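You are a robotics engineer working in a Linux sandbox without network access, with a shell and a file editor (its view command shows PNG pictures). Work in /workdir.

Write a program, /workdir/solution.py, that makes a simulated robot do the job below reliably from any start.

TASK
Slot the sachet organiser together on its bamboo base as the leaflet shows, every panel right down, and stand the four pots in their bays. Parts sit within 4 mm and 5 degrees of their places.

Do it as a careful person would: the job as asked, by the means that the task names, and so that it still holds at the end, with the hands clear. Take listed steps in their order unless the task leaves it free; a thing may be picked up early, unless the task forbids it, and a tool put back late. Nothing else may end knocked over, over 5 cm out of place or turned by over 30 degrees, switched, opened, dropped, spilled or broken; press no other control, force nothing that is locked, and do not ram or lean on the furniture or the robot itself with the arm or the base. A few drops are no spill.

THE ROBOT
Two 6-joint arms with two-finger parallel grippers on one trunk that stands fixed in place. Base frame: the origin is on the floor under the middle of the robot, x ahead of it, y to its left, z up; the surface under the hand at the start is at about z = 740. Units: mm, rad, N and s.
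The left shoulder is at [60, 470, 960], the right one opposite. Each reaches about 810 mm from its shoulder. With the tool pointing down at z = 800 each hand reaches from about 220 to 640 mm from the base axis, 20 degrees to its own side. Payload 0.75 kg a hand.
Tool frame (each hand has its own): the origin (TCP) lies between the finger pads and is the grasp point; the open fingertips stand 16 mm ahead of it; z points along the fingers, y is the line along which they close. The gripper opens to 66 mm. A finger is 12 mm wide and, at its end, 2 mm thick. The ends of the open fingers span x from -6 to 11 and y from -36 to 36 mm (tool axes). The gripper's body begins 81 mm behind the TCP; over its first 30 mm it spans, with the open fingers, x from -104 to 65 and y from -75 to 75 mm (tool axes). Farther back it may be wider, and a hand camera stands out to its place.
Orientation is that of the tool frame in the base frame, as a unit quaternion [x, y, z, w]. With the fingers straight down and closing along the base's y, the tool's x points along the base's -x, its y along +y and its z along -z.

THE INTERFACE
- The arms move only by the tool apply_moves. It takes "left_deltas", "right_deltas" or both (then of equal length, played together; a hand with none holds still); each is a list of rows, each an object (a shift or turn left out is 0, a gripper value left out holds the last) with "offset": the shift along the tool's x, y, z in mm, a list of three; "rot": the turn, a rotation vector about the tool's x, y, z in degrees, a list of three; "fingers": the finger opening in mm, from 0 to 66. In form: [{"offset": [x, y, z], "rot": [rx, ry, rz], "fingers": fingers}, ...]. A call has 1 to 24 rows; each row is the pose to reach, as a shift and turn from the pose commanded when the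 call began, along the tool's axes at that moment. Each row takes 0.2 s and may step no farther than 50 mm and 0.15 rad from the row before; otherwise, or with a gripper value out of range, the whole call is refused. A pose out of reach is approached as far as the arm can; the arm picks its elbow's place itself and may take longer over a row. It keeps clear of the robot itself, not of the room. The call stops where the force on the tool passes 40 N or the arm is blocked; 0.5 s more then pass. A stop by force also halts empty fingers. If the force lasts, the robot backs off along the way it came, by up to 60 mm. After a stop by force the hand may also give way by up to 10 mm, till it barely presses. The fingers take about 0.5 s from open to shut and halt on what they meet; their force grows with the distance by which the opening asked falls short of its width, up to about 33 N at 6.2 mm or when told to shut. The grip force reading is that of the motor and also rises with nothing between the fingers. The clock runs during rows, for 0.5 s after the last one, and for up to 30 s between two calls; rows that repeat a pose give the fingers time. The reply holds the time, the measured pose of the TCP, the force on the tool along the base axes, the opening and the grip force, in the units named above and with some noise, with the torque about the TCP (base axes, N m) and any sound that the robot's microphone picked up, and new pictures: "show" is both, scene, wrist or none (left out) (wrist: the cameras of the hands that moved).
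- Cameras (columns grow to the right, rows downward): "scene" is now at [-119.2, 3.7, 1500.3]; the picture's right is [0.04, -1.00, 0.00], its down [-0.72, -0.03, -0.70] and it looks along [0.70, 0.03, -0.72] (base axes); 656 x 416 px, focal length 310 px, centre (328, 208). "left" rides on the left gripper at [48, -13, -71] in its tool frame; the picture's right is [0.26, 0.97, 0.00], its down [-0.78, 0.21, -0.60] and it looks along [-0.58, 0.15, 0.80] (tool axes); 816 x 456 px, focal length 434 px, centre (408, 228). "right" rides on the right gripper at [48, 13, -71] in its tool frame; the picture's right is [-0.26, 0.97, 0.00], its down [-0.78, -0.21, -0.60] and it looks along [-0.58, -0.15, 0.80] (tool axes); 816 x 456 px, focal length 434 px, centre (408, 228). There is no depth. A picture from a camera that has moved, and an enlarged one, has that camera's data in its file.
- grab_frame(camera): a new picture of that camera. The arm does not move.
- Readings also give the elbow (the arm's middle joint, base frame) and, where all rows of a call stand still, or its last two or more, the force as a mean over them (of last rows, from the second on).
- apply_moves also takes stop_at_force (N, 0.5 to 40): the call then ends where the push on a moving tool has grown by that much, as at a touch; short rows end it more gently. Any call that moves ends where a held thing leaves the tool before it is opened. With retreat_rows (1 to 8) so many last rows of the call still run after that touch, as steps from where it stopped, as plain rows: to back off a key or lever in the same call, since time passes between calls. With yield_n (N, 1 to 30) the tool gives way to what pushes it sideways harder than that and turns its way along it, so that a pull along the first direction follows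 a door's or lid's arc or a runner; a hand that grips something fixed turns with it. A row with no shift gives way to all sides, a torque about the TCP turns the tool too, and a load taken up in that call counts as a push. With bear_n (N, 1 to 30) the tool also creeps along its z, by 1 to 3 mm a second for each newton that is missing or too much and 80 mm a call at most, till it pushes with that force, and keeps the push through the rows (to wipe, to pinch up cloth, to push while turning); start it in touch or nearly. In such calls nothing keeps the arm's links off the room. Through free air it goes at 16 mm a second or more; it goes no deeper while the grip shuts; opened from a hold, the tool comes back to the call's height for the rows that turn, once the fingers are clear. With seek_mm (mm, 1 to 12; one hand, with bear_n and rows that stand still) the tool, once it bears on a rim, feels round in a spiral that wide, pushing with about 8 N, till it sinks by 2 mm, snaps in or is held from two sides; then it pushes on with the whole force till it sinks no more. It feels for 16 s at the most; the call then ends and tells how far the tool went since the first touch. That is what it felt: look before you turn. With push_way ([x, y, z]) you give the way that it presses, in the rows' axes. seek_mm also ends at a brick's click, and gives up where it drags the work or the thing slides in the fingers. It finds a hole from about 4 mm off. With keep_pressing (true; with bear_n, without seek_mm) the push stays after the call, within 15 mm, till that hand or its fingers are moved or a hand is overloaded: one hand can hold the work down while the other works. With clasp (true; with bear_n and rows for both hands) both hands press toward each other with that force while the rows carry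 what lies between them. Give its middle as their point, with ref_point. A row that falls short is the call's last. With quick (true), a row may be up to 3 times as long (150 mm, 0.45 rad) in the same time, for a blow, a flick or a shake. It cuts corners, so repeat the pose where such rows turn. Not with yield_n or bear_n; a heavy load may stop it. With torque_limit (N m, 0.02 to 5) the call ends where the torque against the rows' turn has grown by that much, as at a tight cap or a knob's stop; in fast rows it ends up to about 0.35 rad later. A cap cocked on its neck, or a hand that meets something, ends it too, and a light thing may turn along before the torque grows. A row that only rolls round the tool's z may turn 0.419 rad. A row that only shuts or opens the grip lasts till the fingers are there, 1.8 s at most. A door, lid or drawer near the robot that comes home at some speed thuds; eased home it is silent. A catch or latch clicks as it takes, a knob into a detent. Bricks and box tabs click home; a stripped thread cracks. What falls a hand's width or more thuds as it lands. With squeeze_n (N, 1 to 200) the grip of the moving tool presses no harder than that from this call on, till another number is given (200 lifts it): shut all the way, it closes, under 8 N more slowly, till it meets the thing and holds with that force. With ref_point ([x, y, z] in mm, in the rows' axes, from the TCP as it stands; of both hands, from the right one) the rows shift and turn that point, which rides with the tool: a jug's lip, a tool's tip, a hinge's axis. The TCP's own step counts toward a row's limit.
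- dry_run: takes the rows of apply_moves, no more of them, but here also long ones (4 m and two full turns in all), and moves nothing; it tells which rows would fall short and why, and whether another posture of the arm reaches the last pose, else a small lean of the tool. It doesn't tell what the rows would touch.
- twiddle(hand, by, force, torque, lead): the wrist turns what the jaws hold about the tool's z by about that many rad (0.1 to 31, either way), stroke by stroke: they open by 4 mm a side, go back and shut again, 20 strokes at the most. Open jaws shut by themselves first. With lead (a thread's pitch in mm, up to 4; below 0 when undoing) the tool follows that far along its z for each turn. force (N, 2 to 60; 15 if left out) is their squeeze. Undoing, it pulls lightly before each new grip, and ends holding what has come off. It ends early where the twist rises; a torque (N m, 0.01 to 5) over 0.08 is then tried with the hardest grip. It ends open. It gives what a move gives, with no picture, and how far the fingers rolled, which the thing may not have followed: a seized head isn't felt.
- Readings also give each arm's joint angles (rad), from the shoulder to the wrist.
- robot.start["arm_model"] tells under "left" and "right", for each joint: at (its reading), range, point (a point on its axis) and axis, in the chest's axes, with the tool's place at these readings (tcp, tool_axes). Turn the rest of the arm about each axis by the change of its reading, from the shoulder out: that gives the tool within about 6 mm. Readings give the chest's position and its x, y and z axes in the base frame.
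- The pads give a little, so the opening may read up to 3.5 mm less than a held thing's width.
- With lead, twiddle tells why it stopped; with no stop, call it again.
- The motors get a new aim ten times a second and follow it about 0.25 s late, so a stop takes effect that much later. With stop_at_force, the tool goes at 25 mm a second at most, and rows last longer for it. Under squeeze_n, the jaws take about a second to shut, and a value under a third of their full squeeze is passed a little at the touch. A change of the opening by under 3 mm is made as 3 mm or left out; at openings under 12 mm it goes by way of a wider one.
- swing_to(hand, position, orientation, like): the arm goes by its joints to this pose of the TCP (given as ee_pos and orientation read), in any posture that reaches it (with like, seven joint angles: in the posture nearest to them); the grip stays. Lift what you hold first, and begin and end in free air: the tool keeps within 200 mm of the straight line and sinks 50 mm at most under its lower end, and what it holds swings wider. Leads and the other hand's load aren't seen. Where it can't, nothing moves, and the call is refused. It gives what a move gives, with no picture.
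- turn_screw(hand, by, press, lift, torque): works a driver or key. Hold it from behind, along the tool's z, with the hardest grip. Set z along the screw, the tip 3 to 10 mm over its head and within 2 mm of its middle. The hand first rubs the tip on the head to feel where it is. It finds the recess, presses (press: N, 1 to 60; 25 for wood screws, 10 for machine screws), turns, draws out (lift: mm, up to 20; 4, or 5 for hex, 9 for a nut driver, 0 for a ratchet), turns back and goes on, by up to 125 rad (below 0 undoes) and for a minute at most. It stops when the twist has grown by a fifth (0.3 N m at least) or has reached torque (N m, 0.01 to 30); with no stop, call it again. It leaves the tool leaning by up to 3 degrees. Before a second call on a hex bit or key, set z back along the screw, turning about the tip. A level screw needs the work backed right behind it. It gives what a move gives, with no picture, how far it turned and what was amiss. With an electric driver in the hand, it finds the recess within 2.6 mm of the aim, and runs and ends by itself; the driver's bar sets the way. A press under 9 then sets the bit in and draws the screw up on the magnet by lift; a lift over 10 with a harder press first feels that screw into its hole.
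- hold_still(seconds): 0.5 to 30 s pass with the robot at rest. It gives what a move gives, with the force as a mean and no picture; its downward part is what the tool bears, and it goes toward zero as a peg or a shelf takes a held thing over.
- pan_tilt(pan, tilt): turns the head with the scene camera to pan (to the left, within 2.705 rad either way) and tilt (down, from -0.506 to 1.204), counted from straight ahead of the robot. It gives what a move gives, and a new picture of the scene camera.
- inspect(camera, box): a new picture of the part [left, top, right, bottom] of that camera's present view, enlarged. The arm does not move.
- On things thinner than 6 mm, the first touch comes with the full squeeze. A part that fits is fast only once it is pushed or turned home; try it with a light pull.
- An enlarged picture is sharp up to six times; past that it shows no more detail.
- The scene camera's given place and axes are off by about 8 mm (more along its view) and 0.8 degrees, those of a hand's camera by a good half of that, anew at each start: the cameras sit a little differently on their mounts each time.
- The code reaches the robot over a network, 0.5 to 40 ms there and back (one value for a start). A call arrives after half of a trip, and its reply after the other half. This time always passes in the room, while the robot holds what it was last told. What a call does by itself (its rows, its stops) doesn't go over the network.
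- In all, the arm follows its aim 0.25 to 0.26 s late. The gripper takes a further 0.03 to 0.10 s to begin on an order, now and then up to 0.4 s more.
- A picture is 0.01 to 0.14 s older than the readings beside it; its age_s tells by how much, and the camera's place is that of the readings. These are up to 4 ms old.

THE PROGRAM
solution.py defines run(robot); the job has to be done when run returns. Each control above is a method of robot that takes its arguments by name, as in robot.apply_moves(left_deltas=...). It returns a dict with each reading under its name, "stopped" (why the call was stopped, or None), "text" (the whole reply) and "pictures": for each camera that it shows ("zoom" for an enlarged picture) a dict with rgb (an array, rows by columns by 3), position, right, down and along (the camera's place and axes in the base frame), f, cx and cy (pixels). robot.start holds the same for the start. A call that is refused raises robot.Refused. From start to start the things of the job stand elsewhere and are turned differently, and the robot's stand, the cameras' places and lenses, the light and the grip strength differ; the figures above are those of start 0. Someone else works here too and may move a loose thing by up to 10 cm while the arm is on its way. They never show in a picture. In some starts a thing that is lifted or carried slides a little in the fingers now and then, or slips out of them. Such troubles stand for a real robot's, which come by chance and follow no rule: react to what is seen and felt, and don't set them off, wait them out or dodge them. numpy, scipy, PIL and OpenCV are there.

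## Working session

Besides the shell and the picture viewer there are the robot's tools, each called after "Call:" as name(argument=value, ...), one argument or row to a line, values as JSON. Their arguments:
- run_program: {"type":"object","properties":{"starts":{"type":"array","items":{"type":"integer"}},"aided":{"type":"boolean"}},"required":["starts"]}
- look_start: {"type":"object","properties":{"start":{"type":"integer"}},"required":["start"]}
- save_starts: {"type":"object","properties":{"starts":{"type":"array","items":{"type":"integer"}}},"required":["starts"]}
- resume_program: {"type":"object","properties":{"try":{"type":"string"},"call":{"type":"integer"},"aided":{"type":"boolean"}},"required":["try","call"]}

Start 0 reads:
time_s: 0.0
left_ee_pos: [367.8, 198.7, 978.9]
left_orientation: [0.002, 1.0, 0.007, -0.007]
left_contact_force: [0.4, -0.4, -0.2]
left_ft_torque: [-0.02, -0.01, -0.01]
left_finger_gap: 66.0
left_grasp_force: 0.2
left_joint angles: [0.723, 0.211, 0.0, 1.571, 0.0, 1.382, 0.719]
left_elbow: [151.0, 390.2, 1241.0]
right_ee_pos: [329.1, -127.2, 996.0]
right_orientation: [-0.003, 1.0, -0.008, -0.006]
right_contact_force: [0.0, -0.7, -0.3]
right_ft_torque: [-0.03, -0.02, -0.02]
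right_finger_gap: 66.0
right_grasp_force: 0.0
right_joint angles: [0.906, 0.286, 0.0, 1.401, 0.0, 1.475, 0.899]
right_elbow: [148.0, -358.1, 1231.0]
chest position: [0.0, 0.1, 959.9]
chest axes: [[1.0, 0.0, 0.0], [0.0, 1.0, 0.0], [0.0, 0.0, 1.0]]
head pan, tilt: [0.042, 0.801]
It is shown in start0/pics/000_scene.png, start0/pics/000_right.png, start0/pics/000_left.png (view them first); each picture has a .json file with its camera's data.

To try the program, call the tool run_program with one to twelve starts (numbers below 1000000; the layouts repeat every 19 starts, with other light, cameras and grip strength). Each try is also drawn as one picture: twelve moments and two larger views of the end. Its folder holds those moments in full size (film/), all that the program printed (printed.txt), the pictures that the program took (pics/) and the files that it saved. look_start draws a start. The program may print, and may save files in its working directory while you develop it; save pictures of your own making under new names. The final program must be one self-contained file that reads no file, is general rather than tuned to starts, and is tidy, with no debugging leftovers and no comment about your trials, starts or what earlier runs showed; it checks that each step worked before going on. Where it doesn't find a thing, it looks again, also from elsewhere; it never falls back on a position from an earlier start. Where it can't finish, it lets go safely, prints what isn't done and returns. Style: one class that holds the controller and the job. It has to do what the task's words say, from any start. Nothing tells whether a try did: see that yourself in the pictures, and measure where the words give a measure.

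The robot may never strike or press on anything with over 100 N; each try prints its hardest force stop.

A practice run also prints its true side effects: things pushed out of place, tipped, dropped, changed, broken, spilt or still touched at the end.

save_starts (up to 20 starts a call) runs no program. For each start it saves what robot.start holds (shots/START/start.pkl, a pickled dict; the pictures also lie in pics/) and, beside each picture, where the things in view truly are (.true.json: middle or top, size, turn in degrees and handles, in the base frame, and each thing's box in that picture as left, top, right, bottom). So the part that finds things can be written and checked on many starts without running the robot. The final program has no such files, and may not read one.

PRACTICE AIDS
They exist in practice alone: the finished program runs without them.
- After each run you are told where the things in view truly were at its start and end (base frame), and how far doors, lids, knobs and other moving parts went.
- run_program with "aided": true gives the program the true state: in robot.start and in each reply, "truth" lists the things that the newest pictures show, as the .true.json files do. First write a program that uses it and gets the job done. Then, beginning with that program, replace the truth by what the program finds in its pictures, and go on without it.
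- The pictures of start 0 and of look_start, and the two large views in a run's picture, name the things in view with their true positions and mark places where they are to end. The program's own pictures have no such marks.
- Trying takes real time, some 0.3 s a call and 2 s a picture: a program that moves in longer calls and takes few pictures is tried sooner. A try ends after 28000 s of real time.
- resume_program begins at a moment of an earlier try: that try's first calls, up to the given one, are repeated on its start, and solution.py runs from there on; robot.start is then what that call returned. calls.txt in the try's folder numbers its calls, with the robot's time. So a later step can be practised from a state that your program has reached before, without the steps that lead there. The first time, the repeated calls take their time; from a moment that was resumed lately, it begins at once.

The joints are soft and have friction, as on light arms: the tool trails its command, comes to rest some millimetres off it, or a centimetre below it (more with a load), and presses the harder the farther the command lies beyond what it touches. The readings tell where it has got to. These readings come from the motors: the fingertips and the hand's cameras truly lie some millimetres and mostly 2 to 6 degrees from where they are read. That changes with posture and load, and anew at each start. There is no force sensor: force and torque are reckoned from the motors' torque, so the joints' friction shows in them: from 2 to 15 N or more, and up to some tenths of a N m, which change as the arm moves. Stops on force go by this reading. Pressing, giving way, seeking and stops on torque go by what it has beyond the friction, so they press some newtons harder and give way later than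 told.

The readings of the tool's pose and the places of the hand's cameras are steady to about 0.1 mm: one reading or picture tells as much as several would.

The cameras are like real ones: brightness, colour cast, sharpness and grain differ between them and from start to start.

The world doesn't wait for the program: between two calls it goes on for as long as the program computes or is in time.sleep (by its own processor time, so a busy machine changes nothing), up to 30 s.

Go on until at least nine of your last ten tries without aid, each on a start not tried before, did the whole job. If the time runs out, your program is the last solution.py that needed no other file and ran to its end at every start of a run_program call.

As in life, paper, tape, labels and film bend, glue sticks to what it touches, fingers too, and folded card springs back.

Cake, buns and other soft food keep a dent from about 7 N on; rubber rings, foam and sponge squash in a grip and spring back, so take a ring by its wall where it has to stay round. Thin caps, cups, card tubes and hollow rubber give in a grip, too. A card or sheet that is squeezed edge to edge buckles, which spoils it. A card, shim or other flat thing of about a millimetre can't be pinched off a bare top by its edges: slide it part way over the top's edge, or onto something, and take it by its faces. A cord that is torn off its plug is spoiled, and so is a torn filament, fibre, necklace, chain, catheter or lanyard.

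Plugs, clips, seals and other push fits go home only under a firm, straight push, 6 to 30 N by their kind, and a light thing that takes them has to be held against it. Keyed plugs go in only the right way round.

```bash
cd /workdir; ls -laR . | head -50; cat start0/pics/*.json; nproc; free -g; python3 -c "import cv2, scipy, numpy; print(cv2.__version__, scipy.__version__, numpy.__version__)"; pip list 2>/dev/null
```

```text
.:
total 16
drwxr-xr-x  4 agent agent 4096 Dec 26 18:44 .
drwxr-xr-x 22 root  root  4096 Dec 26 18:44 ..
drwxr-xr-x  2 agent agent 4096 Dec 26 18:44 pics
drwxr-xr-x  3 agent agent 4096 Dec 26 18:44 start0

./pics:
total 8
drwxr-xr-x 2 agent agent 4096 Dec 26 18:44 .
drwxr-xr-x 4 agent agent 4096 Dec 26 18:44 ..

./start0:
total 12
drwxr-xr-x 3 agent agent 4096 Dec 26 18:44 .
drwxr-xr-x 4 agent agent 4096 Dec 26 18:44 ..
drwxr-xr-x 2 agent agent 4096 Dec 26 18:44 pics

./start0/pics:
total 1344
drwxr-xr-x 2 agent agent   4096 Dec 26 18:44 .
drwxr-xr-x 3 agent agent   4096 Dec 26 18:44 ..
-rw-r--r-- 1 agent agent    196 Jan  1  1970 000_left.json
-rw-r--r-- 1 agent agent 528035 Jan  1  1970 000_left.png
-rw-r--r-- 1 agent agent    199 Jan  1  1970 000_right.json
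-rw-r--r-- 1 agent agent 463725 Jan  1  1970 000_right.png
-rw-r--r-- 1 agent agent    193 Jan  1  1970 000_scene.json
-rw-r--r-- 1 agent agent 358264 Jan  1  1970 000_scene.png
{"position": [320.4, 185.2, 1049.7], "right": [-0.2533, 0.9673, 0.0165], "down": [0.7853, 0.1955, 0.5874], "along": [0.5649, 0.1618, -0.8091], "f": 434.3, "cx": 408.0, "cy": 228.0, "age_s": 0.032}{"position": [282.4, -113.3, 1066.7], "right": [0.2504, 0.9679, -0.0198], "down": [0.7849, -0.1909, 0.5896], "along": [0.5668, -0.1631, -0.8075], "f": 434.3, "cx": 408.0, "cy": 228.0, "age_s": 0.022}{"position": [-119.2, 3.7, 1500.3], "right": [0.0419, -0.9991, 0.0], "down": [-0.7174, -0.0301, -0.696], "along": [0.6954, 0.0292, -0.718], "f": 310.1, "cx": 328.0, "cy": 208.0, "age_s": 0.027}2
               total        used        free      shared  buff/cache   available
Mem:               3           0           3           0           0           3
Swap:              0           0           0
4.12.0 1.16.1 2.3.5
```

View /workdir/start0/pics/000_scene.png

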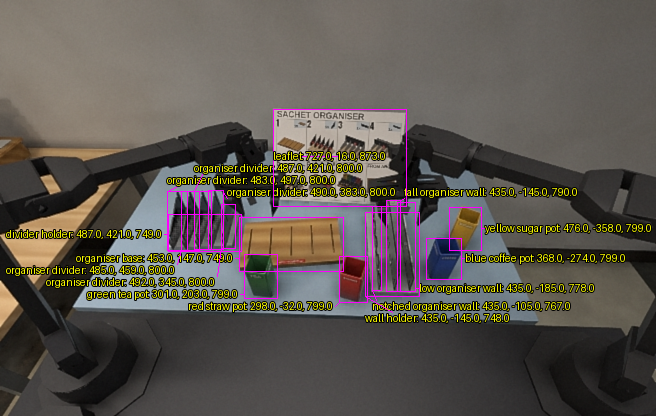

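View /workdir/start0/pics/000_right.png

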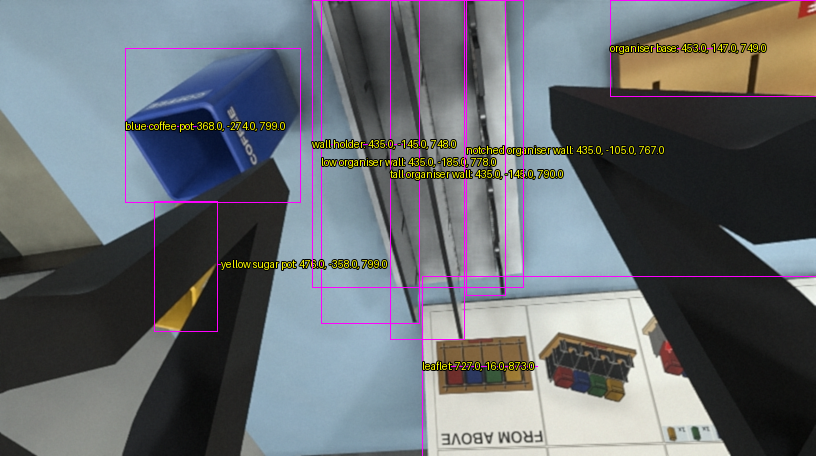

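View /workdir/start0/pics/000_left.png

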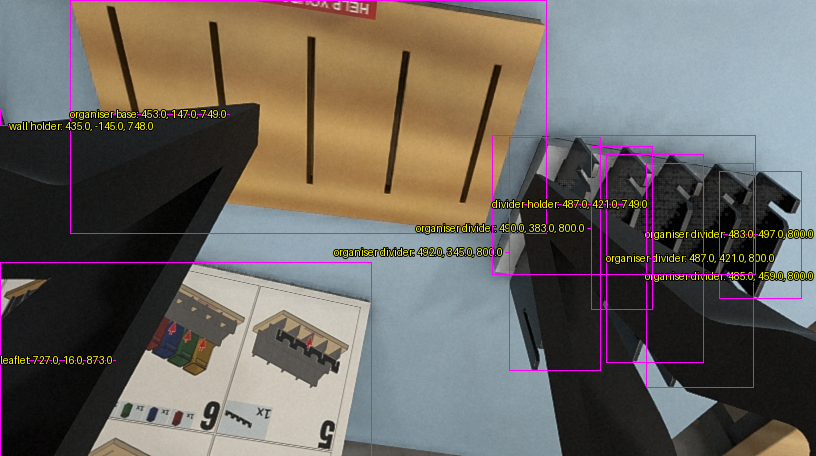

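Call:
save_starts(
  starts=[0,1,2,3,4,5,6,7,8,9,10,11,12,13,14,15,16,17,18],
)

```text
shots/0: start.pkl, pics/000_scene.true.json, pics/000_right.true.json, pics/000_left.true.json
shots/1: start.pkl, pics/000_scene.true.json, pics/000_right.true.json, pics/000_left.true.json
shots/2: start.pkl, pics/000_scene.true.json, pics/000_right.true.json, pics/000_left.true.json
shots/3: start.pkl, pics/000_scene.true.json, pics/000_right.true.json, pics/000_left.true.json
shots/4: start.pkl, pics/000_scene.true.json, pics/000_right.true.json, pics/000_left.true.json
shots/5: start.pkl, pics/000_scene.true.json, pics/000_right.true.json, pics/000_left.true.json
shots/6: start.pkl, pics/000_scene.true.json, pics/000_right.true.json, pics/000_left.true.json
shots/7: start.pkl, pics/000_scene.true.json, pics/000_right.true.json, pics/000_left.true.json
shots/8: start.pkl, pics/000_scene.true.json, pics/000_right.true.json, pics/000_left.true.json
shots/9: start.pkl, pics/000_scene.true.json, pics/000_right.true.json, pics/000_left.true.json
shots/10: start.pkl, pics/000_scene.true.json, pics/000_right.true.json, pics/000_left.true.json
shots/11: start.pkl, pics/000_scene.true.json, pics/000_right.true.json, pics/000_left.true.json
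shots/12: start.pkl, pics/000_scene.true.json, pics/000_right.true.json, pics/000_left.true.json
shots/13: start.pkl, pics/000_scene.true.json, pics/000_right.true.json, pics/000_left.true.json
shots/14: start.pkl, pics/000_scene.true.json, pics/000_right.true.json, pics/000_left.true.json
shots/15: start.pkl, pics/000_scene.true.json, pics/000_right.true.json, pics/000_left.true.json
shots/16: start.pkl, pics/000_scene.true.json, pics/000_right.true.json, pics/000_left.true.json
shots/17: start.pkl, pics/000_scene.true.json, pics/000_right.true.json, pics/000_left.true.json
shots/18: start.pkl, pics/000_scene.true.json, pics/000_right.true.json, pics/000_left.true.json
```

Call:
look_start(
  start=1,
)

```text
time_s: 0.0
left_ee_pos: [324.4, 141.2, 1060.9]
left_orientation: [0.002, 1.0, 0.01, -0.007]
left_contact_force: [-0.4, 0.0, 0.2]
left_ft_torque: [-0.04, -0.03, 0.05]
left_finger_gap: 66.0
left_grasp_force: 0.0
left_joint angles: [0.894, 0.234, 0.0, 1.262, 0.0, 1.67, 0.888]
left_elbow: [140.2, 370.9, 1237.8]
right_ee_pos: [378.1, -246.0, 1032.6]
right_orientation: [-0.002, 1.0, -0.007, -0.008]
right_contact_force: [-0.1, 0.4, 0.6]
right_ft_torque: [0.01, -0.02, 0.02]
right_finger_gap: 66.0
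right_grasp_force: 0.1
right_joint angles: [0.614, 0.117, 0.0, 1.517, -0.002, 1.531, 0.609]
right_elbow: [136.9, -416.1, 1251.0]
chest position: [0.1, 0.0, 960.1]
chest axes: [[1.0, 0.0, 0.0], [0.0, 1.0, 0.0], [0.0, 0.0, 1.0]]
head pan, tilt: [-0.077, 0.887]
pictures: runs/002_start1/pics/000_scene.png, runs/002_start1/pics/000_right.png, runs/002_start1/pics/000_left.png
```

```bash
cd /workdir; cat shots/0/pics/000_scene.true.json; echo; ls shots/0/pics; python3 -c "
import pickle
d=pickle.load(open('shots/0/start.pkl','rb'))
for k,v in d.items():
    if k!='pictures': print(k, repr(v))
for k,v in d['pictures'].items():
    print(k,{a:(b if a!='rgb' else b.shape) for a,b in v.items()})
"
```

```text
{"time_s": 0.0, "things": [{"name": "organiser base", "centre": [453.0, 147.0, 749.0], "size": [296.0, 168.0, 18.0], "yaw": -83.0, "tilt": 0, "foot_top_z": [740.0, 758.0], "box": [239, 217, 343, 271]}, {"name": "organiser divider", "centre": [483.0, 497.0, 800.0], "size": [4.0, 152.0, 111.0], "yaw": -86.0, "tilt": 0, "foot_top_z": [744.0, 855.0], "box": [167, 191, 187, 250]}, {"name": "organiser divider", "centre": [485.0, 459.0, 800.0], "size": [4.0, 152.0, 111.0], "yaw": -86.0, "tilt": 0, "foot_top_z": [744.0, 855.0], "box": [181, 191, 199, 250]}, {"name": "organiser divider", "centre": [487.0, 421.0, 800.0], "size": [4.0, 152.0, 111.0], "yaw": -86.0, "tilt": 0, "foot_top_z": [744.0, 855.0], "box": [194, 191, 211, 249]}, {"name": "organiser divider", "centre": [490.0, 383.0, 800.0], "size": [4.0, 152.0, 111.0], "yaw": -86.0, "tilt": 0, "foot_top_z": [744.0, 855.0], "box": [208, 190, 223, 249]}, {"name": "organiser divider", "centre": [492.0, 345.0, 800.0], "size": [4.0, 152.0, 111.0], "yaw": -86.0, "tilt": 0, "foot_top_z": [744.0, 855.0], "box": [221, 204, 235, 248]}, {"name":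 "notched organiser wall", "centre": [435.0, -105.0, 767.0], "size": [276.0, 4.0, 46.0], "yaw": 0.0, "tilt": 0, "foot_top_z": [744.0, 790.0], "box": [372, 206, 381, 290]}, {"name": "low organiser wall", "centre": [435.0, -185.0, 778.0], "size": [276.0, 4.0, 69.0], "yaw": 0.0, "tilt": 0, "foot_top_z": [744.0, 813.0], "box": [397, 202, 415, 291]}, {"name": "tall organiser wall", "centre": [435.0, -145.0, 790.0], "size": [276.0, 4.0, 92.0], "yaw": 0.0, "tilt": 0, "foot_top_z": [744.0, 836.0], "box": [386, 200, 400, 291]}, {"name": "yellow sugar pot", "centre": [476.0, -358.0, 799.0], "size": [55.0, 55.0, 118.0], "yaw": 63.0, "tilt": 0, "foot_top_z": [740.0, 858.0], "box": [449, 207, 481, 250]}, {"name": "green tea pot", "centre": [301.0, 203.0, 799.0], "size": [55.0, 55.0, 118.0], "yaw": -95.0, "tilt": 0, "foot_top_z": [740.0, 858.0], "box": [244, 254, 277, 298]}, {"name": "blue coffee pot", "centre": [368.0, -274.0, 799.0], "size": [55.0, 55.0, 118.0], "yaw": 91.0, "tilt": 0, "foot_top_z": [740.0, 858.0], "box": [426, 238, 461, 279]}, {"name": "red straw pot", "centre": [298.0, -32.0, 799.0], "size": [55.0, 55.0, 118.0], "yaw": -17.0, "tilt": 0, "foot_top_z": [740.0, 858.0], "box": [339, 256, 367, 302]}, {"name": "wall holder", "centre": [435.0, -145.0, 748.0], "size": [125.0, 290.0, 16.0], "yaw": -90.0, "tilt": 0, "foot_top_z": [740.0, 756.0], "box": [365, 212, 419, 296]}, {"name": "divider holder", "centre": [487.0, 421.0, 749.0], "size": [190.0, 130.0, 18.0], "yaw": -86.0, "tilt": 0, "foot_top_z": [740.0, 758.0], "box": [168, 214, 241, 251]}, {"name": "leaflet", "centre": [727.0, 16.0, 873.0], "size": [420.0, 193.0, 265.0], "yaw": -93.0, "tilt": 0, "foot_top_z": [740.0, 1005.0], "box": [273, 109, 406, 206]}]}
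000_left.json
000_left.png
000_left.true.json
000_right.json
000_right.png
000_right.true.json
000_scene.json
000_scene.png
000_scene.true.json
stopped None
text 'time_s: 0.0\nleft_ee_pos: [367.8, 198.7, 978.9]\nleft_orientation: [0.002, 1.0, 0.007, -0.007]\nleft_contact_force: [0.4, -0.4, -0.2]\nleft_ft_torque: [-0.02, -0.01, -0.01]\nleft_finger_gap: 66.0\nleft_grasp_force: 0.2\nleft_joint angles: [0.723, 0.211, 0.0, 1.571, 0.0, 1.382, 0.719]\nleft_elbow: [151.0, 390.2, 1241.0]\nright_ee_pos: [329.1, -127.2, 996.0]\nright_orientation: [-0.003, 1.0, -0.008, -0.006]\nright_contact_force: [0.0, -0.7, -0.3]\nright_ft_torque: [-0.03, -0.02, -0.02]\nright_finger_gap: 66.0\nright_grasp_force: 0.0\nright_joint angles: [0.906, 0.286, 0.0, 1.401, 0.0, 1.475, 0.899]\nright_elbow: [148.0, -358.1, 1231.0]\nchest position: [0.0, 0.1, 959.9]\nchest axes: [[1.0, 0.0, 0.0], [0.0, 1.0, 0.0], [0.0, 0.0, 1.0]]\nhead pan, tilt: [0.042, 0.801]'
time_s 0.0
left_ee_pos [367.8, 198.7, 978.9]
left_orientation [0.002, 1.0, 0.007, -0.007]
left_contact_force [0.4, -0.4, -0.2]
left_ft_torque [-0.02, -0.01, -0.01]
left_finger_gap 66.0
left_grasp_force 0.2
left_joint angles [0.723, 0.211, 0.0, 1.571, 0.0, 1.382, 0.719]
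left_elbow [151.0, 390.2, 1241.0]
right_ee_pos [329.1, -127.2, 996.0]
right_orientation [-0.003, 1.0, -0.008, -0.006]
right_contact_force [0.0, -0.7, -0.3]
right_ft_torque [-0.03, -0.02, -0.02]
right_finger_gap 66.0
right_grasp_force 0.0
right_joint angles [0.906, 0.286, 0.0, 1.401, 0.0, 1.475, 0.899]
right_elbow [148.0, -358.1, 1231.0]
chest position [0.0, 0.1, 959.9]
chest axes [[1.0, 0.0, 0.0], [0.0, 1.0, 0.0], [0.0, 0.0, 1.0]]
head pan, tilt [0.042, 0.801]
arm_model {'left': {'at': [0.72274, 0.21031, 0.0, 1.56992, -0.0007, 1.3823, 0.71873], 'range': [[-3.05433, 3.05433], [-1.81514, 1.22173], [0.0, 0.0], [0.03491, 3.10669], [-3.05433, 3.05433], [-1.8326, 2.19911], [-3.05433, 3.05433]], 'point': [[60.0, 470.0, -48.0], [60.0, 470.0, 0.0], [60.0, 470.0, 0.0], [150.7, 390.1, 281.0], [297.4, 260.7, 239.4], [370.8, 196.0, 218.6], [369.1, 197.5, 113.9]], 'axis': [[0.0, 0.0, -1.0], [0.6614, 0.75, 0.0], [0.0, 0.0, 0.0], [0.6614, 0.75, 0.0], [-0.7336, 0.6469, 0.2079], [0.6615, 0.75, 0.0006], [0.0153, -0.0143, 0.9998]], 'slides': [False, False, False, False, False, False, False], 'tcp': [367.8, 198.8, 18.9], 'tool_axes': [[-0.9999, 0.0031, 0.0145], [0.0033, 0.9999, 0.0143], [-0.0145, 0.0143, -0.9998]]}, 'right': {'at': [0.90513, 0.28693, 0.0, 1.40098, 0.0007, 1.47428, 0.89919], 'range': [[-3.05433, 3.05433], [-1.81514, 1.22173], [0.0, 0.0], [0.03491, 3.10669], [-3.05433, 3.05433], [-1.8326, 2.19911], [-3.05433, 3.05433]], 'point': [[60.0, -470.0, -48.1], [60.0, -470.0, 0.0], [60.0, -470.0, 0.0], [147.7, -358.3, 270.9], [270.4, -202.1, 247.5], [331.7, -124.0, 235.8], [330.3, -125.6, 131.1]], 'axis': [[0.0, 0.0, 1.0], [-0.7865, 0.6176, 0.0], [0.0, 0.0, 0.0], [-0.7865, 0.6176, 0.0], [0.6133, 0.7811, -0.1169], [-0.7865, 0.6176, 0.0007], [-0.0133, -0.0158, -0.9998]], 'slides': [False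, False, False, False, False, False, False], 'tcp': [329.1, -127.1, 36.1], 'tool_axes': [[-0.9999, -0.005, 0.0126], [-0.0052, 0.9999, -0.0157], [-0.0125, -0.0158, -0.9998]]}}
scene {'position': array([-119.2,    3.7, 1500.3]), 'right': array([ 0.0419, -0.9991,  0.    ]), 'down': array([-0.7174, -0.0301, -0.696 ]), 'along': array([ 0.6954,  0.0292, -0.718 ]), 'f': 310.1, 'cx': 328.0, 'cy': 208.0, 'age_s': 0.027, 'rgb': (416, 656, 3)}
right {'position': array([ 282.4, -113.3, 1066.7]), 'right': array([ 0.2504,  0.9679, -0.0198]), 'down': array([ 0.7849, -0.1909,  0.5896]), 'along': array([ 0.5668, -0.1631, -0.8075]), 'f': 434.3, 'cx': 408.0, 'cy': 228.0, 'age_s': 0.022, 'rgb': (456, 816, 3)}
left {'position': array([ 320.4,  185.2, 1049.7]), 'right': array([-0.2533,  0.9673,  0.0165]), 'down': array([0.7853, 0.1955, 0.5874]), 'along': array([ 0.5649,  0.1618, -0.8091]), 'f': 434.3, 'cx': 408.0, 'cy': 228.0, 'age_s': 0.032, 'rgb': (456, 816, 3)}
```

View /workdir/runs/002_start1/pics/000_scene.png

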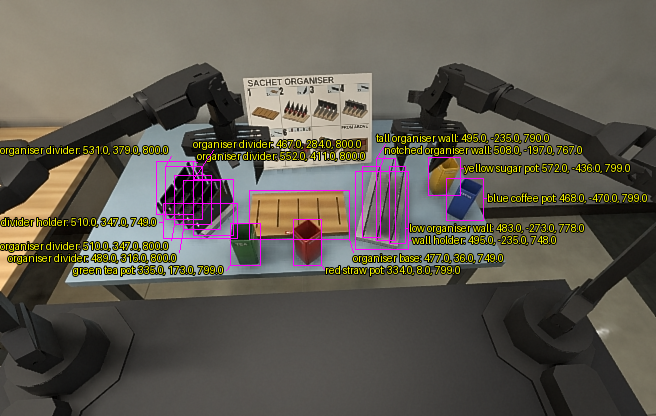

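```bash
cd /workdir; cat > tab.py <<'E'
import json,pickle
for s in range(19):
    T={}
    for c in ['scene']:
        for t in json.load(open(f'shots/{s}/pics/000_{c}.true.json'))['things']:
            T.setdefault(t['name'],[]).append(t)
    print('start',s)
    for n,l in T.items():
        t=l[0]
        print('   %-24s'%n,len(l),t['centre'],t['size'],t['yaw'],t['foot_top_z'])
E
python3 tab.py
python3 -c "
from PIL import Image
ims=[Image.open(f'shots/{s}/pics/000_scene.png').crop((100,60,580,330)) for s in range(19)]
for k in range(2):
    W=Image.new('RGB',(480*3,270*4))
    for i,im in enumerate(ims[k*12:k*12+12]): W.paste(im,((i%3)*480,(i//3)*270))
    W.save(f'pics/all{k}.png')
"
```

```text
start 0
   organiser base           1 [453.0, 147.0, 749.0] [296.0, 168.0, 18.0] -83.0 [740.0, 758.0]
   organiser divider        5 [483.0, 497.0, 800.0] [4.0, 152.0, 111.0] -86.0 [744.0, 855.0]
   notched organiser wall   1 [435.0, -105.0, 767.0] [276.0, 4.0, 46.0] 0.0 [744.0, 790.0]
   low organiser wall       1 [435.0, -185.0, 778.0] [276.0, 4.0, 69.0] 0.0 [744.0, 813.0]
   tall organiser wall      1 [435.0, -145.0, 790.0] [276.0, 4.0, 92.0] 0.0 [744.0, 836.0]
   yellow sugar pot         1 [476.0, -358.0, 799.0] [55.0, 55.0, 118.0] 63.0 [740.0, 858.0]
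   green tea pot            1 [301.0, 203.0, 799.0] [55.0, 55.0, 118.0] -95.0 [740.0, 858.0]
   blue coffee pot          1 [368.0, -274.0, 799.0] [55.0, 55.0, 118.0] 91.0 [740.0, 858.0]
   red straw pot            1 [298.0, -32.0, 799.0] [55.0, 55.0, 118.0] -17.0 [740.0, 858.0]
   wall holder              1 [435.0, -145.0, 748.0] [125.0, 290.0, 16.0] -90.0 [740.0, 756.0]
   divider holder           1 [487.0, 421.0, 749.0] [190.0, 130.0, 18.0] -86.0 [740.0, 758.0]
   leaflet                  1 [727.0, 16.0, 873.0] [420.0, 193.0, 265.0] -93.0 [740.0, 1005.0]
start 1
   organiser base           1 [477.0, 36.0, 749.0] [296.0, 168.0, 18.0] -89.0 [740.0, 758.0]
   organiser divider        5 [552.0, 411.0, 800.0] [4.0, 152.0, 111.0] -124.0 [744.0, 855.0]
   notched organiser wall   1 [508.0, -197.0, 767.0] [276.0, 4.0, 46.0] -19.0 [744.0, 790.0]
   low organiser wall       1 [483.0, -273.0, 778.0] [276.0, 4.0, 69.0] -19.0 [744.0, 813.0]
   tall organiser wall      1 [495.0, -235.0, 790.0] [276.0, 4.0, 92.0] -19.0 [744.0, 836.0]
   yellow sugar pot         1 [572.0, -436.0, 799.0] [55.0, 55.0, 118.0] 94.0 [740.0, 858.0]
   green tea pot            1 [335.0, 173.0, 799.0] [55.0, 55.0, 118.0] 0.0 [740.0, 858.0]
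   blue coffee pot          1 [468.0, -470.0, 799.0] [55.0, 55.0, 118.0] 48.0 [740.0, 858.0]
   red straw pot            1 [334.0, 8.0, 799.0] [55.0, 55.0, 118.0] 128.0 [740.0, 858.0]
   wall holder              1 [495.0, -235.0, 748.0] [125.0, 290.0, 16.0] -109.0 [740.0, 756.0]
   divider holder           1 [510.0, 347.0, 749.0] [190.0, 130.0, 18.0] -124.0 [740.0, 758.0]
start 2
   organiser base           1 [521.0, 94.0, 749.0] [296.0, 168.0, 18.0] -78.0 [740.0, 758.0]
   organiser divider        5 [409.0, 495.0, 800.0] [4.0, 152.0, 111.0] -77.0 [744.0, 855.0]
   notched organiser wall   1 [555.0, -124.0, 767.0] [276.0, 4.0, 46.0] 2.0 [744.0, 790.0]
   low organiser wall       1 [558.0, -204.0, 778.0] [276.0, 4.0, 69.0] 2.0 [744.0, 813.0]
   tall organiser wall      1 [557.0, -164.0, 790.0] [276.0, 4.0, 92.0] 2.0 [744.0, 836.0]
   yellow sugar pot         1 [545.0, -309.0, 799.0] [55.0, 55.0, 118.0] 74.0 [740.0, 858.0]
   green tea pot            1 [333.0, 192.0, 799.0] [55.0, 55.0, 118.0] -99.0 [740.0, 858.0]
   blue coffee pot          1 [410.0, -377.0, 799.0] [55.0, 55.0, 118.0] -151.0 [740.0, 858.0]
   red straw pot            1 [347.0, 98.0, 799.0] [55.0, 55.0, 118.0] -63.0 [740.0, 858.0]
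   divider holder           1 [427.0, 421.0, 749.0] [190.0, 130.0, 18.0] -77.0 [740.0, 758.0]
   wall holder              1 [557.0, -164.0, 748.0] [125.0, 290.0, 16.0] -88.0 [740.0, 756.0]
start 3
   organiser base           1 [489.0, 161.0, 749.0] [296.0, 168.0, 18.0] -94.0 [740.0, 758.0]
   organiser divider        5 [529.0, 558.0, 800.0] [4.0, 152.0, 111.0] -81.0 [744.0, 855.0]
   notched organiser wall   1 [527.0, -68.0, 767.0] [276.0, 4.0, 46.0] 6.0 [744.0, 790.0]
   low organiser wall       1 [536.0, -148.0, 778.0] [276.0, 4.0, 69.0] 6.0 [744.0, 813.0]
   tall organiser wall      1 [532.0, -108.0, 790.0] [276.0, 4.0, 92.0] 6.0 [744.0, 836.0]
   yellow sugar pot         1 [589.0, -250.0, 799.0] [55.0, 55.0, 118.0] 24.0 [740.0, 858.0]
   green tea pot            1 [330.0, 157.0, 799.0] [55.0, 55.0, 118.0] -162.0 [740.0, 858.0]
   blue coffee pot          1 [456.0, -288.0, 799.0] [55.0, 55.0, 118.0] -127.0 [740.0, 858.0]
   red straw pot            1 [326.0, 25.0, 799.0] [55.0, 55.0, 118.0] 55.0 [740.0, 858.0]
   divider holder           1 [541.0, 483.0, 749.0] [190.0, 130.0, 18.0] -81.0 [740.0, 758.0]
start 4
   organiser base           1 [492.0, 23.0, 749.0] [296.0, 168.0, 18.0] -59.0 [740.0, 758.0]
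   organiser divider        5 [439.0, 399.0, 800.0] [4.0, 152.0, 111.0] -106.0 [744.0, 855.0]
   notched organiser wall   1 [434.0, -225.0, 767.0] [276.0, 4.0, 46.0] -3.0 [744.0, 790.0]
   low organiser wall       1 [429.0, -305.0, 778.0] [276.0, 4.0, 69.0] -3.0 [744.0, 813.0]
   tall organiser wall      1 [431.0, -265.0, 790.0] [276.0, 4.0, 92.0] -3.0 [744.0, 836.0]
   yellow sugar pot         1 [599.0, -410.0, 799.0] [55.0, 55.0, 118.0] 174.0 [740.0, 858.0]
   green tea pot            1 [289.0, 14.0, 799.0] [55.0, 55.0, 118.0] -36.0 [740.0, 858.0]
   blue coffee pot          1 [460.0, -481.0, 799.0] [55.0, 55.0, 118.0] 16.0 [740.0, 858.0]
   red straw pot            1 [293.0, -120.0, 799.0] [55.0, 55.0, 118.0] -162.0 [740.0, 858.0]
   wall holder              1 [431.0, -265.0, 748.0] [125.0, 290.0, 16.0] -93.0 [740.0, 756.0]
   divider holder           1 [418.0, 326.0, 749.0] [190.0, 130.0, 18.0] -106.0 [740.0, 758.0]
start 5
   organiser base           1 [440.0, 86.0, 749.0] [296.0, 168.0, 18.0] -86.0 [740.0, 758.0]
   organiser divider        5 [556.0, 454.0, 800.0] [4.0, 152.0, 111.0] -115.0 [744.0, 855.0]
   notched organiser wall   1 [405.0, -109.0, 767.0] [276.0, 4.0, 46.0] 0.0 [744.0, 790.0]
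   low organiser wall       1 [405.0, -189.0, 778.0] [276.0, 4.0, 69.0] 0.0 [744.0, 813.0]
   tall organiser wall      1 [405.0, -149.0, 790.0] [276.0, 4.0, 92.0] 0.0 [744.0, 836.0]
   yellow sugar pot         1 [600.0, -328.0, 799.0] [55.0, 55.0, 118.0] 75.0 [740.0, 858.0]
   green tea pot            1 [351.0, 284.0, 799.0] [55.0, 55.0, 118.0] 180.0 [740.0, 858.0]
   blue coffee pot          1 [444.0, -312.0, 799.0] [55.0, 55.0, 118.0] 10.0 [740.0, 858.0]
   red straw pot            1 [293.0, 20.0, 799.0] [55.0, 55.0, 118.0] 156.0 [740.0, 858.0]
   wall holder              1 [405.0, -149.0, 748.0] [125.0, 290.0, 16.0] -90.0 [740.0, 756.0]
   divider holder           1 [523.0, 385.0, 749.0] [190.0, 130.0, 18.0] -115.0 [740.0, 758.0]
start 6
   organiser base           1 [540.0, 119.0, 749.0] [296.0, 168.0, 18.0] -76.0 [740.0, 758.0]
   organiser divider        5 [483.0, 489.0, 800.0] [4.0, 152.0, 111.0] -93.0 [744.0, 855.0]
   notched organiser wall   1 [530.0, -104.0, 767.0] [276.0, 4.0, 46.0] 3.0 [744.0, 790.0]
   low organiser wall       1 [534.0, -184.0, 778.0] [276.0, 4.0, 69.0] 3.0 [744.0, 813.0]
   tall organiser wall      1 [532.0, -144.0, 790.0] [276.0, 4.0, 92.0] 3.0 [744.0, 836.0]
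   yellow sugar pot         1 [678.0, -288.0, 799.0] [55.0, 55.0, 118.0] -157.0 [740.0, 858.0]
   green tea pot            1 [341.0, 199.0, 799.0] [55.0, 55.0, 118.0] -31.0 [740.0, 858.0]
   blue coffee pot          1 [374.0, -352.0, 799.0] [55.0, 55.0, 118.0] 113.0 [740.0, 858.0]
   red straw pot            1 [365.0, 4.0, 799.0] [55.0, 55.0, 118.0] 166.0 [740.0, 858.0]
   wall holder              1 [532.0, -144.0, 748.0] [125.0, 290.0, 16.0] -87.0 [740.0, 756.0]
   divider holder           1 [479.0, 413.0, 749.0] [190.0, 130.0, 18.0] -93.0 [740.0, 758.0]
start 7
   organiser base           1 [534.0, 176.0, 749.0] [296.0, 168.0, 18.0] -84.0 [740.0, 758.0]
   organiser divider        5 [515.0, 539.0, 800.0] [4.0, 152.0, 111.0] -94.0 [744.0, 855.0]
   notched organiser wall   1 [552.0, -37.0, 767.0] [276.0, 4.0, 46.0] 0.0 [744.0, 790.0]
   low organiser wall       1 [553.0, -117.0, 778.0] [276.0, 4.0, 69.0] 0.0 [744.0, 813.0]
   tall organiser wall      1 [552.0, -77.0, 790.0] [276.0, 4.0, 92.0] 0.0 [744.0, 836.0]
   yellow sugar pot         1 [640.0, -234.0, 799.0] [55.0, 55.0, 118.0] -156.0 [740.0, 858.0]
   green tea pot            1 [363.0, 265.0, 799.0] [55.0, 55.0, 118.0] -63.0 [740.0, 858.0]
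   blue coffee pot          1 [464.0, -226.0, 799.0] [55.0, 55.0, 118.0] -90.0 [740.0, 858.0]
   red straw pot            1 [366.0, 170.0, 799.0] [55.0, 55.0, 118.0] -42.0 [740.0, 858.0]
   divider holder           1 [510.0, 463.0, 749.0] [190.0, 130.0, 18.0] -94.0 [740.0, 758.0]
   wall holder              1 [552.0, -77.0, 748.0] [125.0, 290.0, 16.0] -90.0 [740.0, 756.0]
start 8
   organiser base           1 [535.0, 119.0, 749.0] [296.0, 168.0, 18.0] -85.0 [740.0, 758.0]
   organiser divider        5 [587.0, 480.0, 800.0] [4.0, 152.0, 111.0] -77.0 [744.0, 855.0]
   notched organiser wall   1 [567.0, -106.0, 767.0] [276.0, 4.0, 46.0] 7.0 [744.0, 790.0]
   low organiser wall       1 [576.0, -186.0, 778.0] [276.0, 4.0, 69.0] 7.0 [744.0, 813.0]
   tall organiser wall      1 [571.0, -146.0, 790.0] [276.0, 4.0, 92.0] 7.0 [744.0, 836.0]
   yellow sugar pot         1 [653.0, -319.0, 799.0] [55.0, 55.0, 118.0] -26.0 [740.0, 858.0]
   green tea pot            1 [378.0, 150.0, 799.0] [55.0, 55.0, 118.0] -50.0 [740.0, 858.0]
   blue coffee pot          1 [410.0, -320.0, 799.0] [55.0, 55.0, 118.0] -51.0 [740.0, 858.0]
   red straw pot            1 [370.0, -9.0, 799.0] [55.0, 55.0, 118.0] -19.0 [740.0, 858.0]
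   wall holder              1 [571.0, -146.0, 748.0] [125.0, 290.0, 16.0] -83.0 [740.0, 756.0]
start 9
   organiser base           1 [551.0, 105.0, 749.0] [296.0, 168.0, 18.0] -86.0 [740.0, 758.0]
   organiser divider        5 [632.0, 475.0, 800.0] [4.0, 152.0, 111.0] -109.0 [744.0, 855.0]
   notched organiser wall   1 [491.0, -116.0, 767.0] [276.0, 4.0, 46.0] 11.0 [744.0, 790.0]
   low organiser wall       1 [506.0, -194.0, 778.0] [276.0, 4.0, 69.0] 11.0 [744.0, 813.0]
   tall organiser wall      1 [498.0, -155.0, 790.0] [276.0, 4.0, 92.0] 11.0 [744.0, 836.0]
   yellow sugar pot         1 [589.0, -305.0, 799.0] [55.0, 55.0, 118.0] 105.0 [740.0, 858.0]
   green tea pot            1 [358.0, 148.0, 799.0] [55.0, 55.0, 118.0] 42.0 [740.0, 858.0]
   blue coffee pot          1 [447.0, -334.0, 799.0] [55.0, 55.0, 118.0] -25.0 [740.0, 858.0]
   red straw pot            1 [394.0, -7.0, 799.0] [55.0, 55.0, 118.0] -108.0 [740.0, 858.0]
   wall holder              1 [498.0, -155.0, 748.0] [125.0, 290.0, 16.0] -79.0 [740.0, 756.0]
start 10
   organiser base           1 [476.0, 48.0, 749.0] [296.0, 168.0, 18.0] -91.0 [740.0, 758.0]
   organiser divider        5 [553.0, 447.0, 800.0] [4.0, 152.0, 111.0] -98.0 [744.0, 855.0]
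   notched organiser wall   1 [420.0, -173.0, 767.0] [276.0, 4.0, 46.0] -7.0 [744.0, 790.0]
   low organiser wall       1 [411.0, -253.0, 778.0] [276.0, 4.0, 69.0] -7.0 [744.0, 813.0]
   tall organiser wall      1 [415.0, -213.0, 790.0] [276.0, 4.0, 92.0] -7.0 [744.0, 836.0]
   yellow sugar pot         1 [523.0, -392.0, 799.0] [55.0, 55.0, 118.0] 94.0 [740.0, 858.0]
   green tea pot            1 [332.0, 156.0, 799.0] [55.0, 55.0, 118.0] 102.0 [740.0, 858.0]
   blue coffee pot          1 [371.0, -411.0, 799.0] [55.0, 55.0, 118.0] 129.0 [740.0, 858.0]
   red straw pot            1 [326.0, -59.0, 799.0] [55.0, 55.0, 118.0] -35.0 [740.0, 858.0]
   wall holder              1 [415.0, -213.0, 748.0] [125.0, 290.0, 16.0] -97.0 [740.0, 756.0]
   divider holder           1 [543.0, 372.0, 749.0] [190.0, 130.0, 18.0] -98.0 [740.0, 758.0]
start 11
   organiser base           1 [489.0, 7.0, 749.0] [296.0, 168.0, 18.0] -83.0 [740.0, 758.0]
   organiser divider        5 [373.0, 364.0, 800.0] [4.0, 152.0, 111.0] -88.0 [744.0, 855.0]
   notched organiser wall   1 [411.0, -196.0, 767.0] [276.0, 4.0, 46.0] -2.0 [744.0, 790.0]
   low organiser wall       1 [409.0, -275.0, 778.0] [276.0, 4.0, 69.0] -2.0 [744.0, 813.0]
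   tall organiser wall      1 [410.0, -235.0, 790.0] [276.0, 4.0, 92.0] -2.0 [744.0, 836.0]
   yellow sugar pot         1 [629.0, -401.0, 799.0] [55.0, 55.0, 118.0] -81.0 [740.0, 858.0]
   green tea pot            1 [320.0, 69.0, 799.0] [55.0, 55.0, 118.0] 175.0 [740.0, 858.0]
   blue coffee pot          1 [514.0, -430.0, 799.0] [55.0, 55.0, 118.0] -171.0 [740.0, 858.0]
   red straw pot            1 [303.0, -117.0, 799.0] [55.0, 55.0, 118.0] 157.0 [740.0, 858.0]
   wall holder              1 [410.0, -235.0, 748.0] [125.0, 290.0, 16.0] -92.0 [740.0, 756.0]
   divider holder           1 [376.0, 288.0, 749.0] [190.0, 130.0, 18.0] -88.0 [740.0, 758.0]
   leaflet                  1 [750.0, 68.0, 873.0] [420.0, 193.0, 265.0] -103.0 [740.0, 1005.0]
start 12
   organiser base           1 [528.0, 46.0, 749.0] [296.0, 168.0, 18.0] -78.0 [740.0, 758.0]
   organiser divider        5 [541.0, 407.0, 800.0] [4.0, 152.0, 111.0] -108.0 [744.0, 855.0]
   notched organiser wall   1 [485.0, -155.0, 767.0] [276.0, 4.0, 46.0] 0.0 [744.0, 790.0]
   low organiser wall       1 [485.0, -235.0, 778.0] [276.0, 4.0, 69.0] 0.0 [744.0, 813.0]
   tall organiser wall      1 [485.0, -195.0, 790.0] [276.0, 4.0, 92.0] 0.0 [744.0, 836.0]
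   yellow sugar pot         1 [498.0, -317.0, 799.0] [55.0, 55.0, 118.0] 19.0 [740.0, 858.0]
   green tea pot            1 [349.0, 191.0, 799.0] [55.0, 55.0, 118.0] -43.0 [740.0, 858.0]
   blue coffee pot          1 [360.0, -318.0, 799.0] [55.0, 55.0, 118.0] 158.0 [740.0, 858.0]
   red straw pot            1 [341.0, -1.0, 799.0] [55.0, 55.0, 118.0] -110.0 [740.0, 858.0]
   wall holder              1 [485.0, -195.0, 748.0] [125.0, 290.0, 16.0] -90.0 [740.0, 756.0]
   divider holder           1 [517.0, 335.0, 749.0] [190.0, 130.0, 18.0] -108.0 [740.0, 758.0]
start 13
   organiser base           1 [550.0, 170.0, 749.0] [296.0, 168.0, 18.0] -84.0 [740.0, 758.0]
   organiser divider        5 [548.0, 523.0, 800.0] [4.0, 152.0, 111.0] -84.0 [744.0, 855.0]
   notched organiser wall   1 [503.0, -78.0, 767.0] [276.0, 4.0, 46.0] -6.0 [744.0, 790.0]
   low organiser wall       1 [495.0, -158.0, 778.0] [276.0, 4.0, 69.0] -6.0 [744.0, 813.0]
   tall organiser wall      1 [499.0, -118.0, 790.0] [276.0, 4.0, 92.0] -6.0 [744.0, 836.0]
   yellow sugar pot         1 [615.0, -284.0, 799.0] [55.0, 55.0, 118.0] -27.0 [740.0, 858.0]
   green tea pot            1 [360.0, 293.0, 799.0] [55.0, 55.0, 118.0] 16.0 [740.0, 858.0]
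   blue coffee pot          1 [425.0, -260.0, 799.0] [55.0, 55.0, 118.0] 121.0 [740.0, 858.0]
   red straw pot            1 [397.0, 125.0, 799.0] [55.0, 55.0, 118.0] -123.0 [740.0, 858.0]
   wall holder              1 [499.0, -118.0, 748.0] [125.0, 290.0, 16.0] -96.0 [740.0, 756.0]
   divider holder           1 [556.0, 447.0, 749.0] [190.0, 130.0, 18.0] -84.0 [740.0, 758.0]
start 14
   organiser base           1 [455.0, 150.0, 749.0] [296.0, 168.0, 18.0] -90.0 [740.0, 758.0]
   organiser divider        5 [440.0, 539.0, 800.0] [4.0, 152.0, 111.0] -107.0 [744.0, 855.0]
   notched organiser wall   1 [434.0, -70.0, 767.0] [276.0, 4.0, 46.0] 3.0 [744.0, 790.0]
   low organiser wall       1 [438.0, -150.0, 778.0] [276.0, 4.0, 69.0] 3.0 [744.0, 813.0]
   tall organiser wall      1 [436.0, -110.0, 790.0] [276.0, 4.0, 92.0] 3.0 [744.0, 836.0]
   yellow sugar pot         1 [560.0, -228.0, 799.0] [55.0, 55.0, 118.0] 7.0 [740.0, 858.0]
   green tea pot            1 [321.0, 205.0, 799.0] [55.0, 55.0, 118.0] -165.0 [740.0, 858.0]
   blue coffee pot          1 [463.0, -267.0, 799.0] [55.0, 55.0, 118.0] -179.0 [740.0, 858.0]
   red straw pot            1 [299.0, 60.0, 799.0] [55.0, 55.0, 118.0] 52.0 [740.0, 858.0]
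   divider holder           1 [418.0, 466.0, 749.0] [190.0, 130.0, 18.0] -107.0 [740.0, 758.0]
   wall holder              1 [436.0, -110.0, 748.0] [125.0, 290.0, 16.0] -87.0 [740.0, 756.0]
   leaflet                  1 [767.0, 173.0, 873.0] [420.0, 193.0, 265.0] -97.0 [740.0, 1005.0]
start 15
   organiser base           1 [555.0, 50.0, 749.0] [296.0, 168.0, 18.0] -90.0 [740.0, 758.0]
   organiser divider        5 [612.0, 404.0, 800.0] [4.0, 152.0, 111.0] -107.0 [744.0, 855.0]
   notched organiser wall   1 [521.0, -157.0, 767.0] [276.0, 4.0, 46.0] 3.0 [744.0, 790.0]
   low organiser wall       1 [526.0, -236.0, 778.0] [276.0, 4.0, 69.0] 3.0 [744.0, 813.0]
   tall organiser wall      1 [524.0, -196.0, 790.0] [276.0, 4.0, 92.0] 3.0 [744.0, 836.0]
   yellow sugar pot         1 [642.0, -400.0, 799.0] [55.0, 55.0, 118.0] 104.0 [740.0, 858.0]
   green tea pot            1 [409.0, 136.0, 799.0] [55.0, 55.0, 118.0] -88.0 [740.0, 858.0]
   blue coffee pot          1 [497.0, -405.0, 799.0] [55.0, 55.0, 118.0] 169.0 [740.0, 858.0]
   red straw pot            1 [416.0, 45.0, 799.0] [55.0, 55.0, 118.0] 121.0 [740.0, 858.0]
   wall holder              1 [524.0, -196.0, 748.0] [125.0, 290.0, 16.0] -87.0 [740.0, 756.0]
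   divider holder           1 [590.0, 331.0, 749.0] [190.0, 130.0, 18.0] -107.0 [740.0, 758.0]
start 16
   organiser base           1 [487.0, 125.0, 749.0] [296.0, 168.0, 18.0] -99.0 [740.0, 758.0]
   organiser divider        5 [459.0, 510.0, 800.0] [4.0, 152.0, 111.0] -88.0 [744.0, 855.0]
   notched organiser wall   1 [491.0, -96.0, 767.0] [276.0, 4.0, 46.0] -4.0 [744.0, 790.0]
   low organiser wall       1 [486.0, -176.0, 778.0] [276.0, 4.0, 69.0] -4.0 [744.0, 813.0]
   tall organiser wall      1 [489.0, -136.0, 790.0] [276.0, 4.0, 92.0] -4.0 [744.0, 836.0]
   yellow sugar pot         1 [460.0, -300.0, 799.0] [55.0, 55.0, 118.0] 114.0 [740.0, 858.0]
   green tea pot            1 [319.0, 274.0, 799.0] [55.0, 55.0, 118.0] 127.0 [740.0, 858.0]
   blue coffee pot          1 [327.0, -292.0, 799.0] [55.0, 55.0, 118.0] -8.0 [740.0, 858.0]
   red straw pot            1 [304.0, 121.0, 799.0] [55.0, 55.0, 118.0] -49.0 [740.0, 858.0]
   divider holder           1 [462.0, 434.0, 749.0] [190.0, 130.0, 18.0] -88.0 [740.0, 758.0]
   wall holder              1 [489.0, -136.0, 748.0] [125.0, 290.0, 16.0] -94.0 [740.0, 756.0]
   leaflet                  1 [750.0, 173.0, 873.0] [420.0, 193.0, 265.0] -83.0 [740.0, 1005.0]
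start 17
   organiser base           1 [530.0, 102.0, 749.0] [296.0, 168.0, 18.0] -85.0 [740.0, 758.0]
   organiser divider        5 [497.0, 476.0, 800.0] [4.0, 152.0, 111.0] -107.0 [744.0, 855.0]
   notched organiser wall   1 [485.0, -105.0, 767.0] [276.0, 4.0, 46.0] 0.0 [744.0, 790.0]
   low organiser wall       1 [485.0, -185.0, 778.0] [276.0, 4.0, 69.0] 0.0 [744.0, 813.0]
   tall organiser wall      1 [485.0, -145.0, 790.0] [276.0, 4.0, 92.0] 0.0 [744.0, 836.0]
   yellow sugar pot         1 [621.0, -279.0, 799.0] [55.0, 55.0, 118.0] -42.0 [740.0, 858.0]
   green tea pot            1 [351.0, 121.0, 799.0] [55.0, 55.0, 118.0] -70.0 [740.0, 858.0]
   blue coffee pot          1 [405.0, -362.0, 799.0] [55.0, 55.0, 118.0] -116.0 [740.0, 858.0]
   red straw pot            1 [383.0, -19.0, 799.0] [55.0, 55.0, 118.0] 100.0 [740.0, 858.0]
   divider holder           1 [474.0, 404.0, 749.0] [190.0, 130.0, 18.0] -107.0 [740.0, 758.0]
   wall holder              1 [485.0, -145.0, 748.0] [125.0, 290.0, 16.0] -90.0 [740.0, 756.0]
start 18
   organiser base           1 [484.0, 130.0, 749.0] [296.0, 168.0, 18.0] -89.0 [740.0, 758.0]
   organiser divider        5 [518.0, 490.0, 800.0] [4.0, 152.0, 111.0] -114.0 [744.0, 855.0]
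   notched organiser wall   1 [406.0, -136.0, 767.0] [276.0, 4.0, 46.0] 2.0 [744.0, 790.0]
   low organiser wall       1 [409.0, -216.0, 778.0] [276.0, 4.0, 69.0] 2.0 [744.0, 813.0]
   tall organiser wall      1 [407.0, -176.0, 790.0] [276.0, 4.0, 92.0] 2.0 [744.0, 836.0]
   yellow sugar pot         1 [549.0, -350.0, 799.0] [55.0, 55.0, 118.0] -97.0 [740.0, 858.0]
   green tea pot            1 [345.0, 200.0, 799.0] [55.0, 55.0, 118.0] -6.0 [740.0, 858.0]
   blue coffee pot          1 [446.0, -346.0, 799.0] [55.0, 55.0, 118.0] 140.0 [740.0, 858.0]
   red straw pot            1 [307.0, -4.0, 799.0] [55.0, 55.0, 118.0] -72.0 [740.0, 858.0]
   wall holder              1 [407.0, -176.0, 748.0] [125.0, 290.0, 16.0] -88.0 [740.0, 756.0]
   divider holder           1 [488.0, 420.0, 749.0] [190.0, 130.0, 18.0] -114.0 [740.0, 758.0]
   leaflet                  1 [761.0, 186.0, 873.0] [420.0, 193.0, 265.0] -87.0 [740.0, 1005.0]
```

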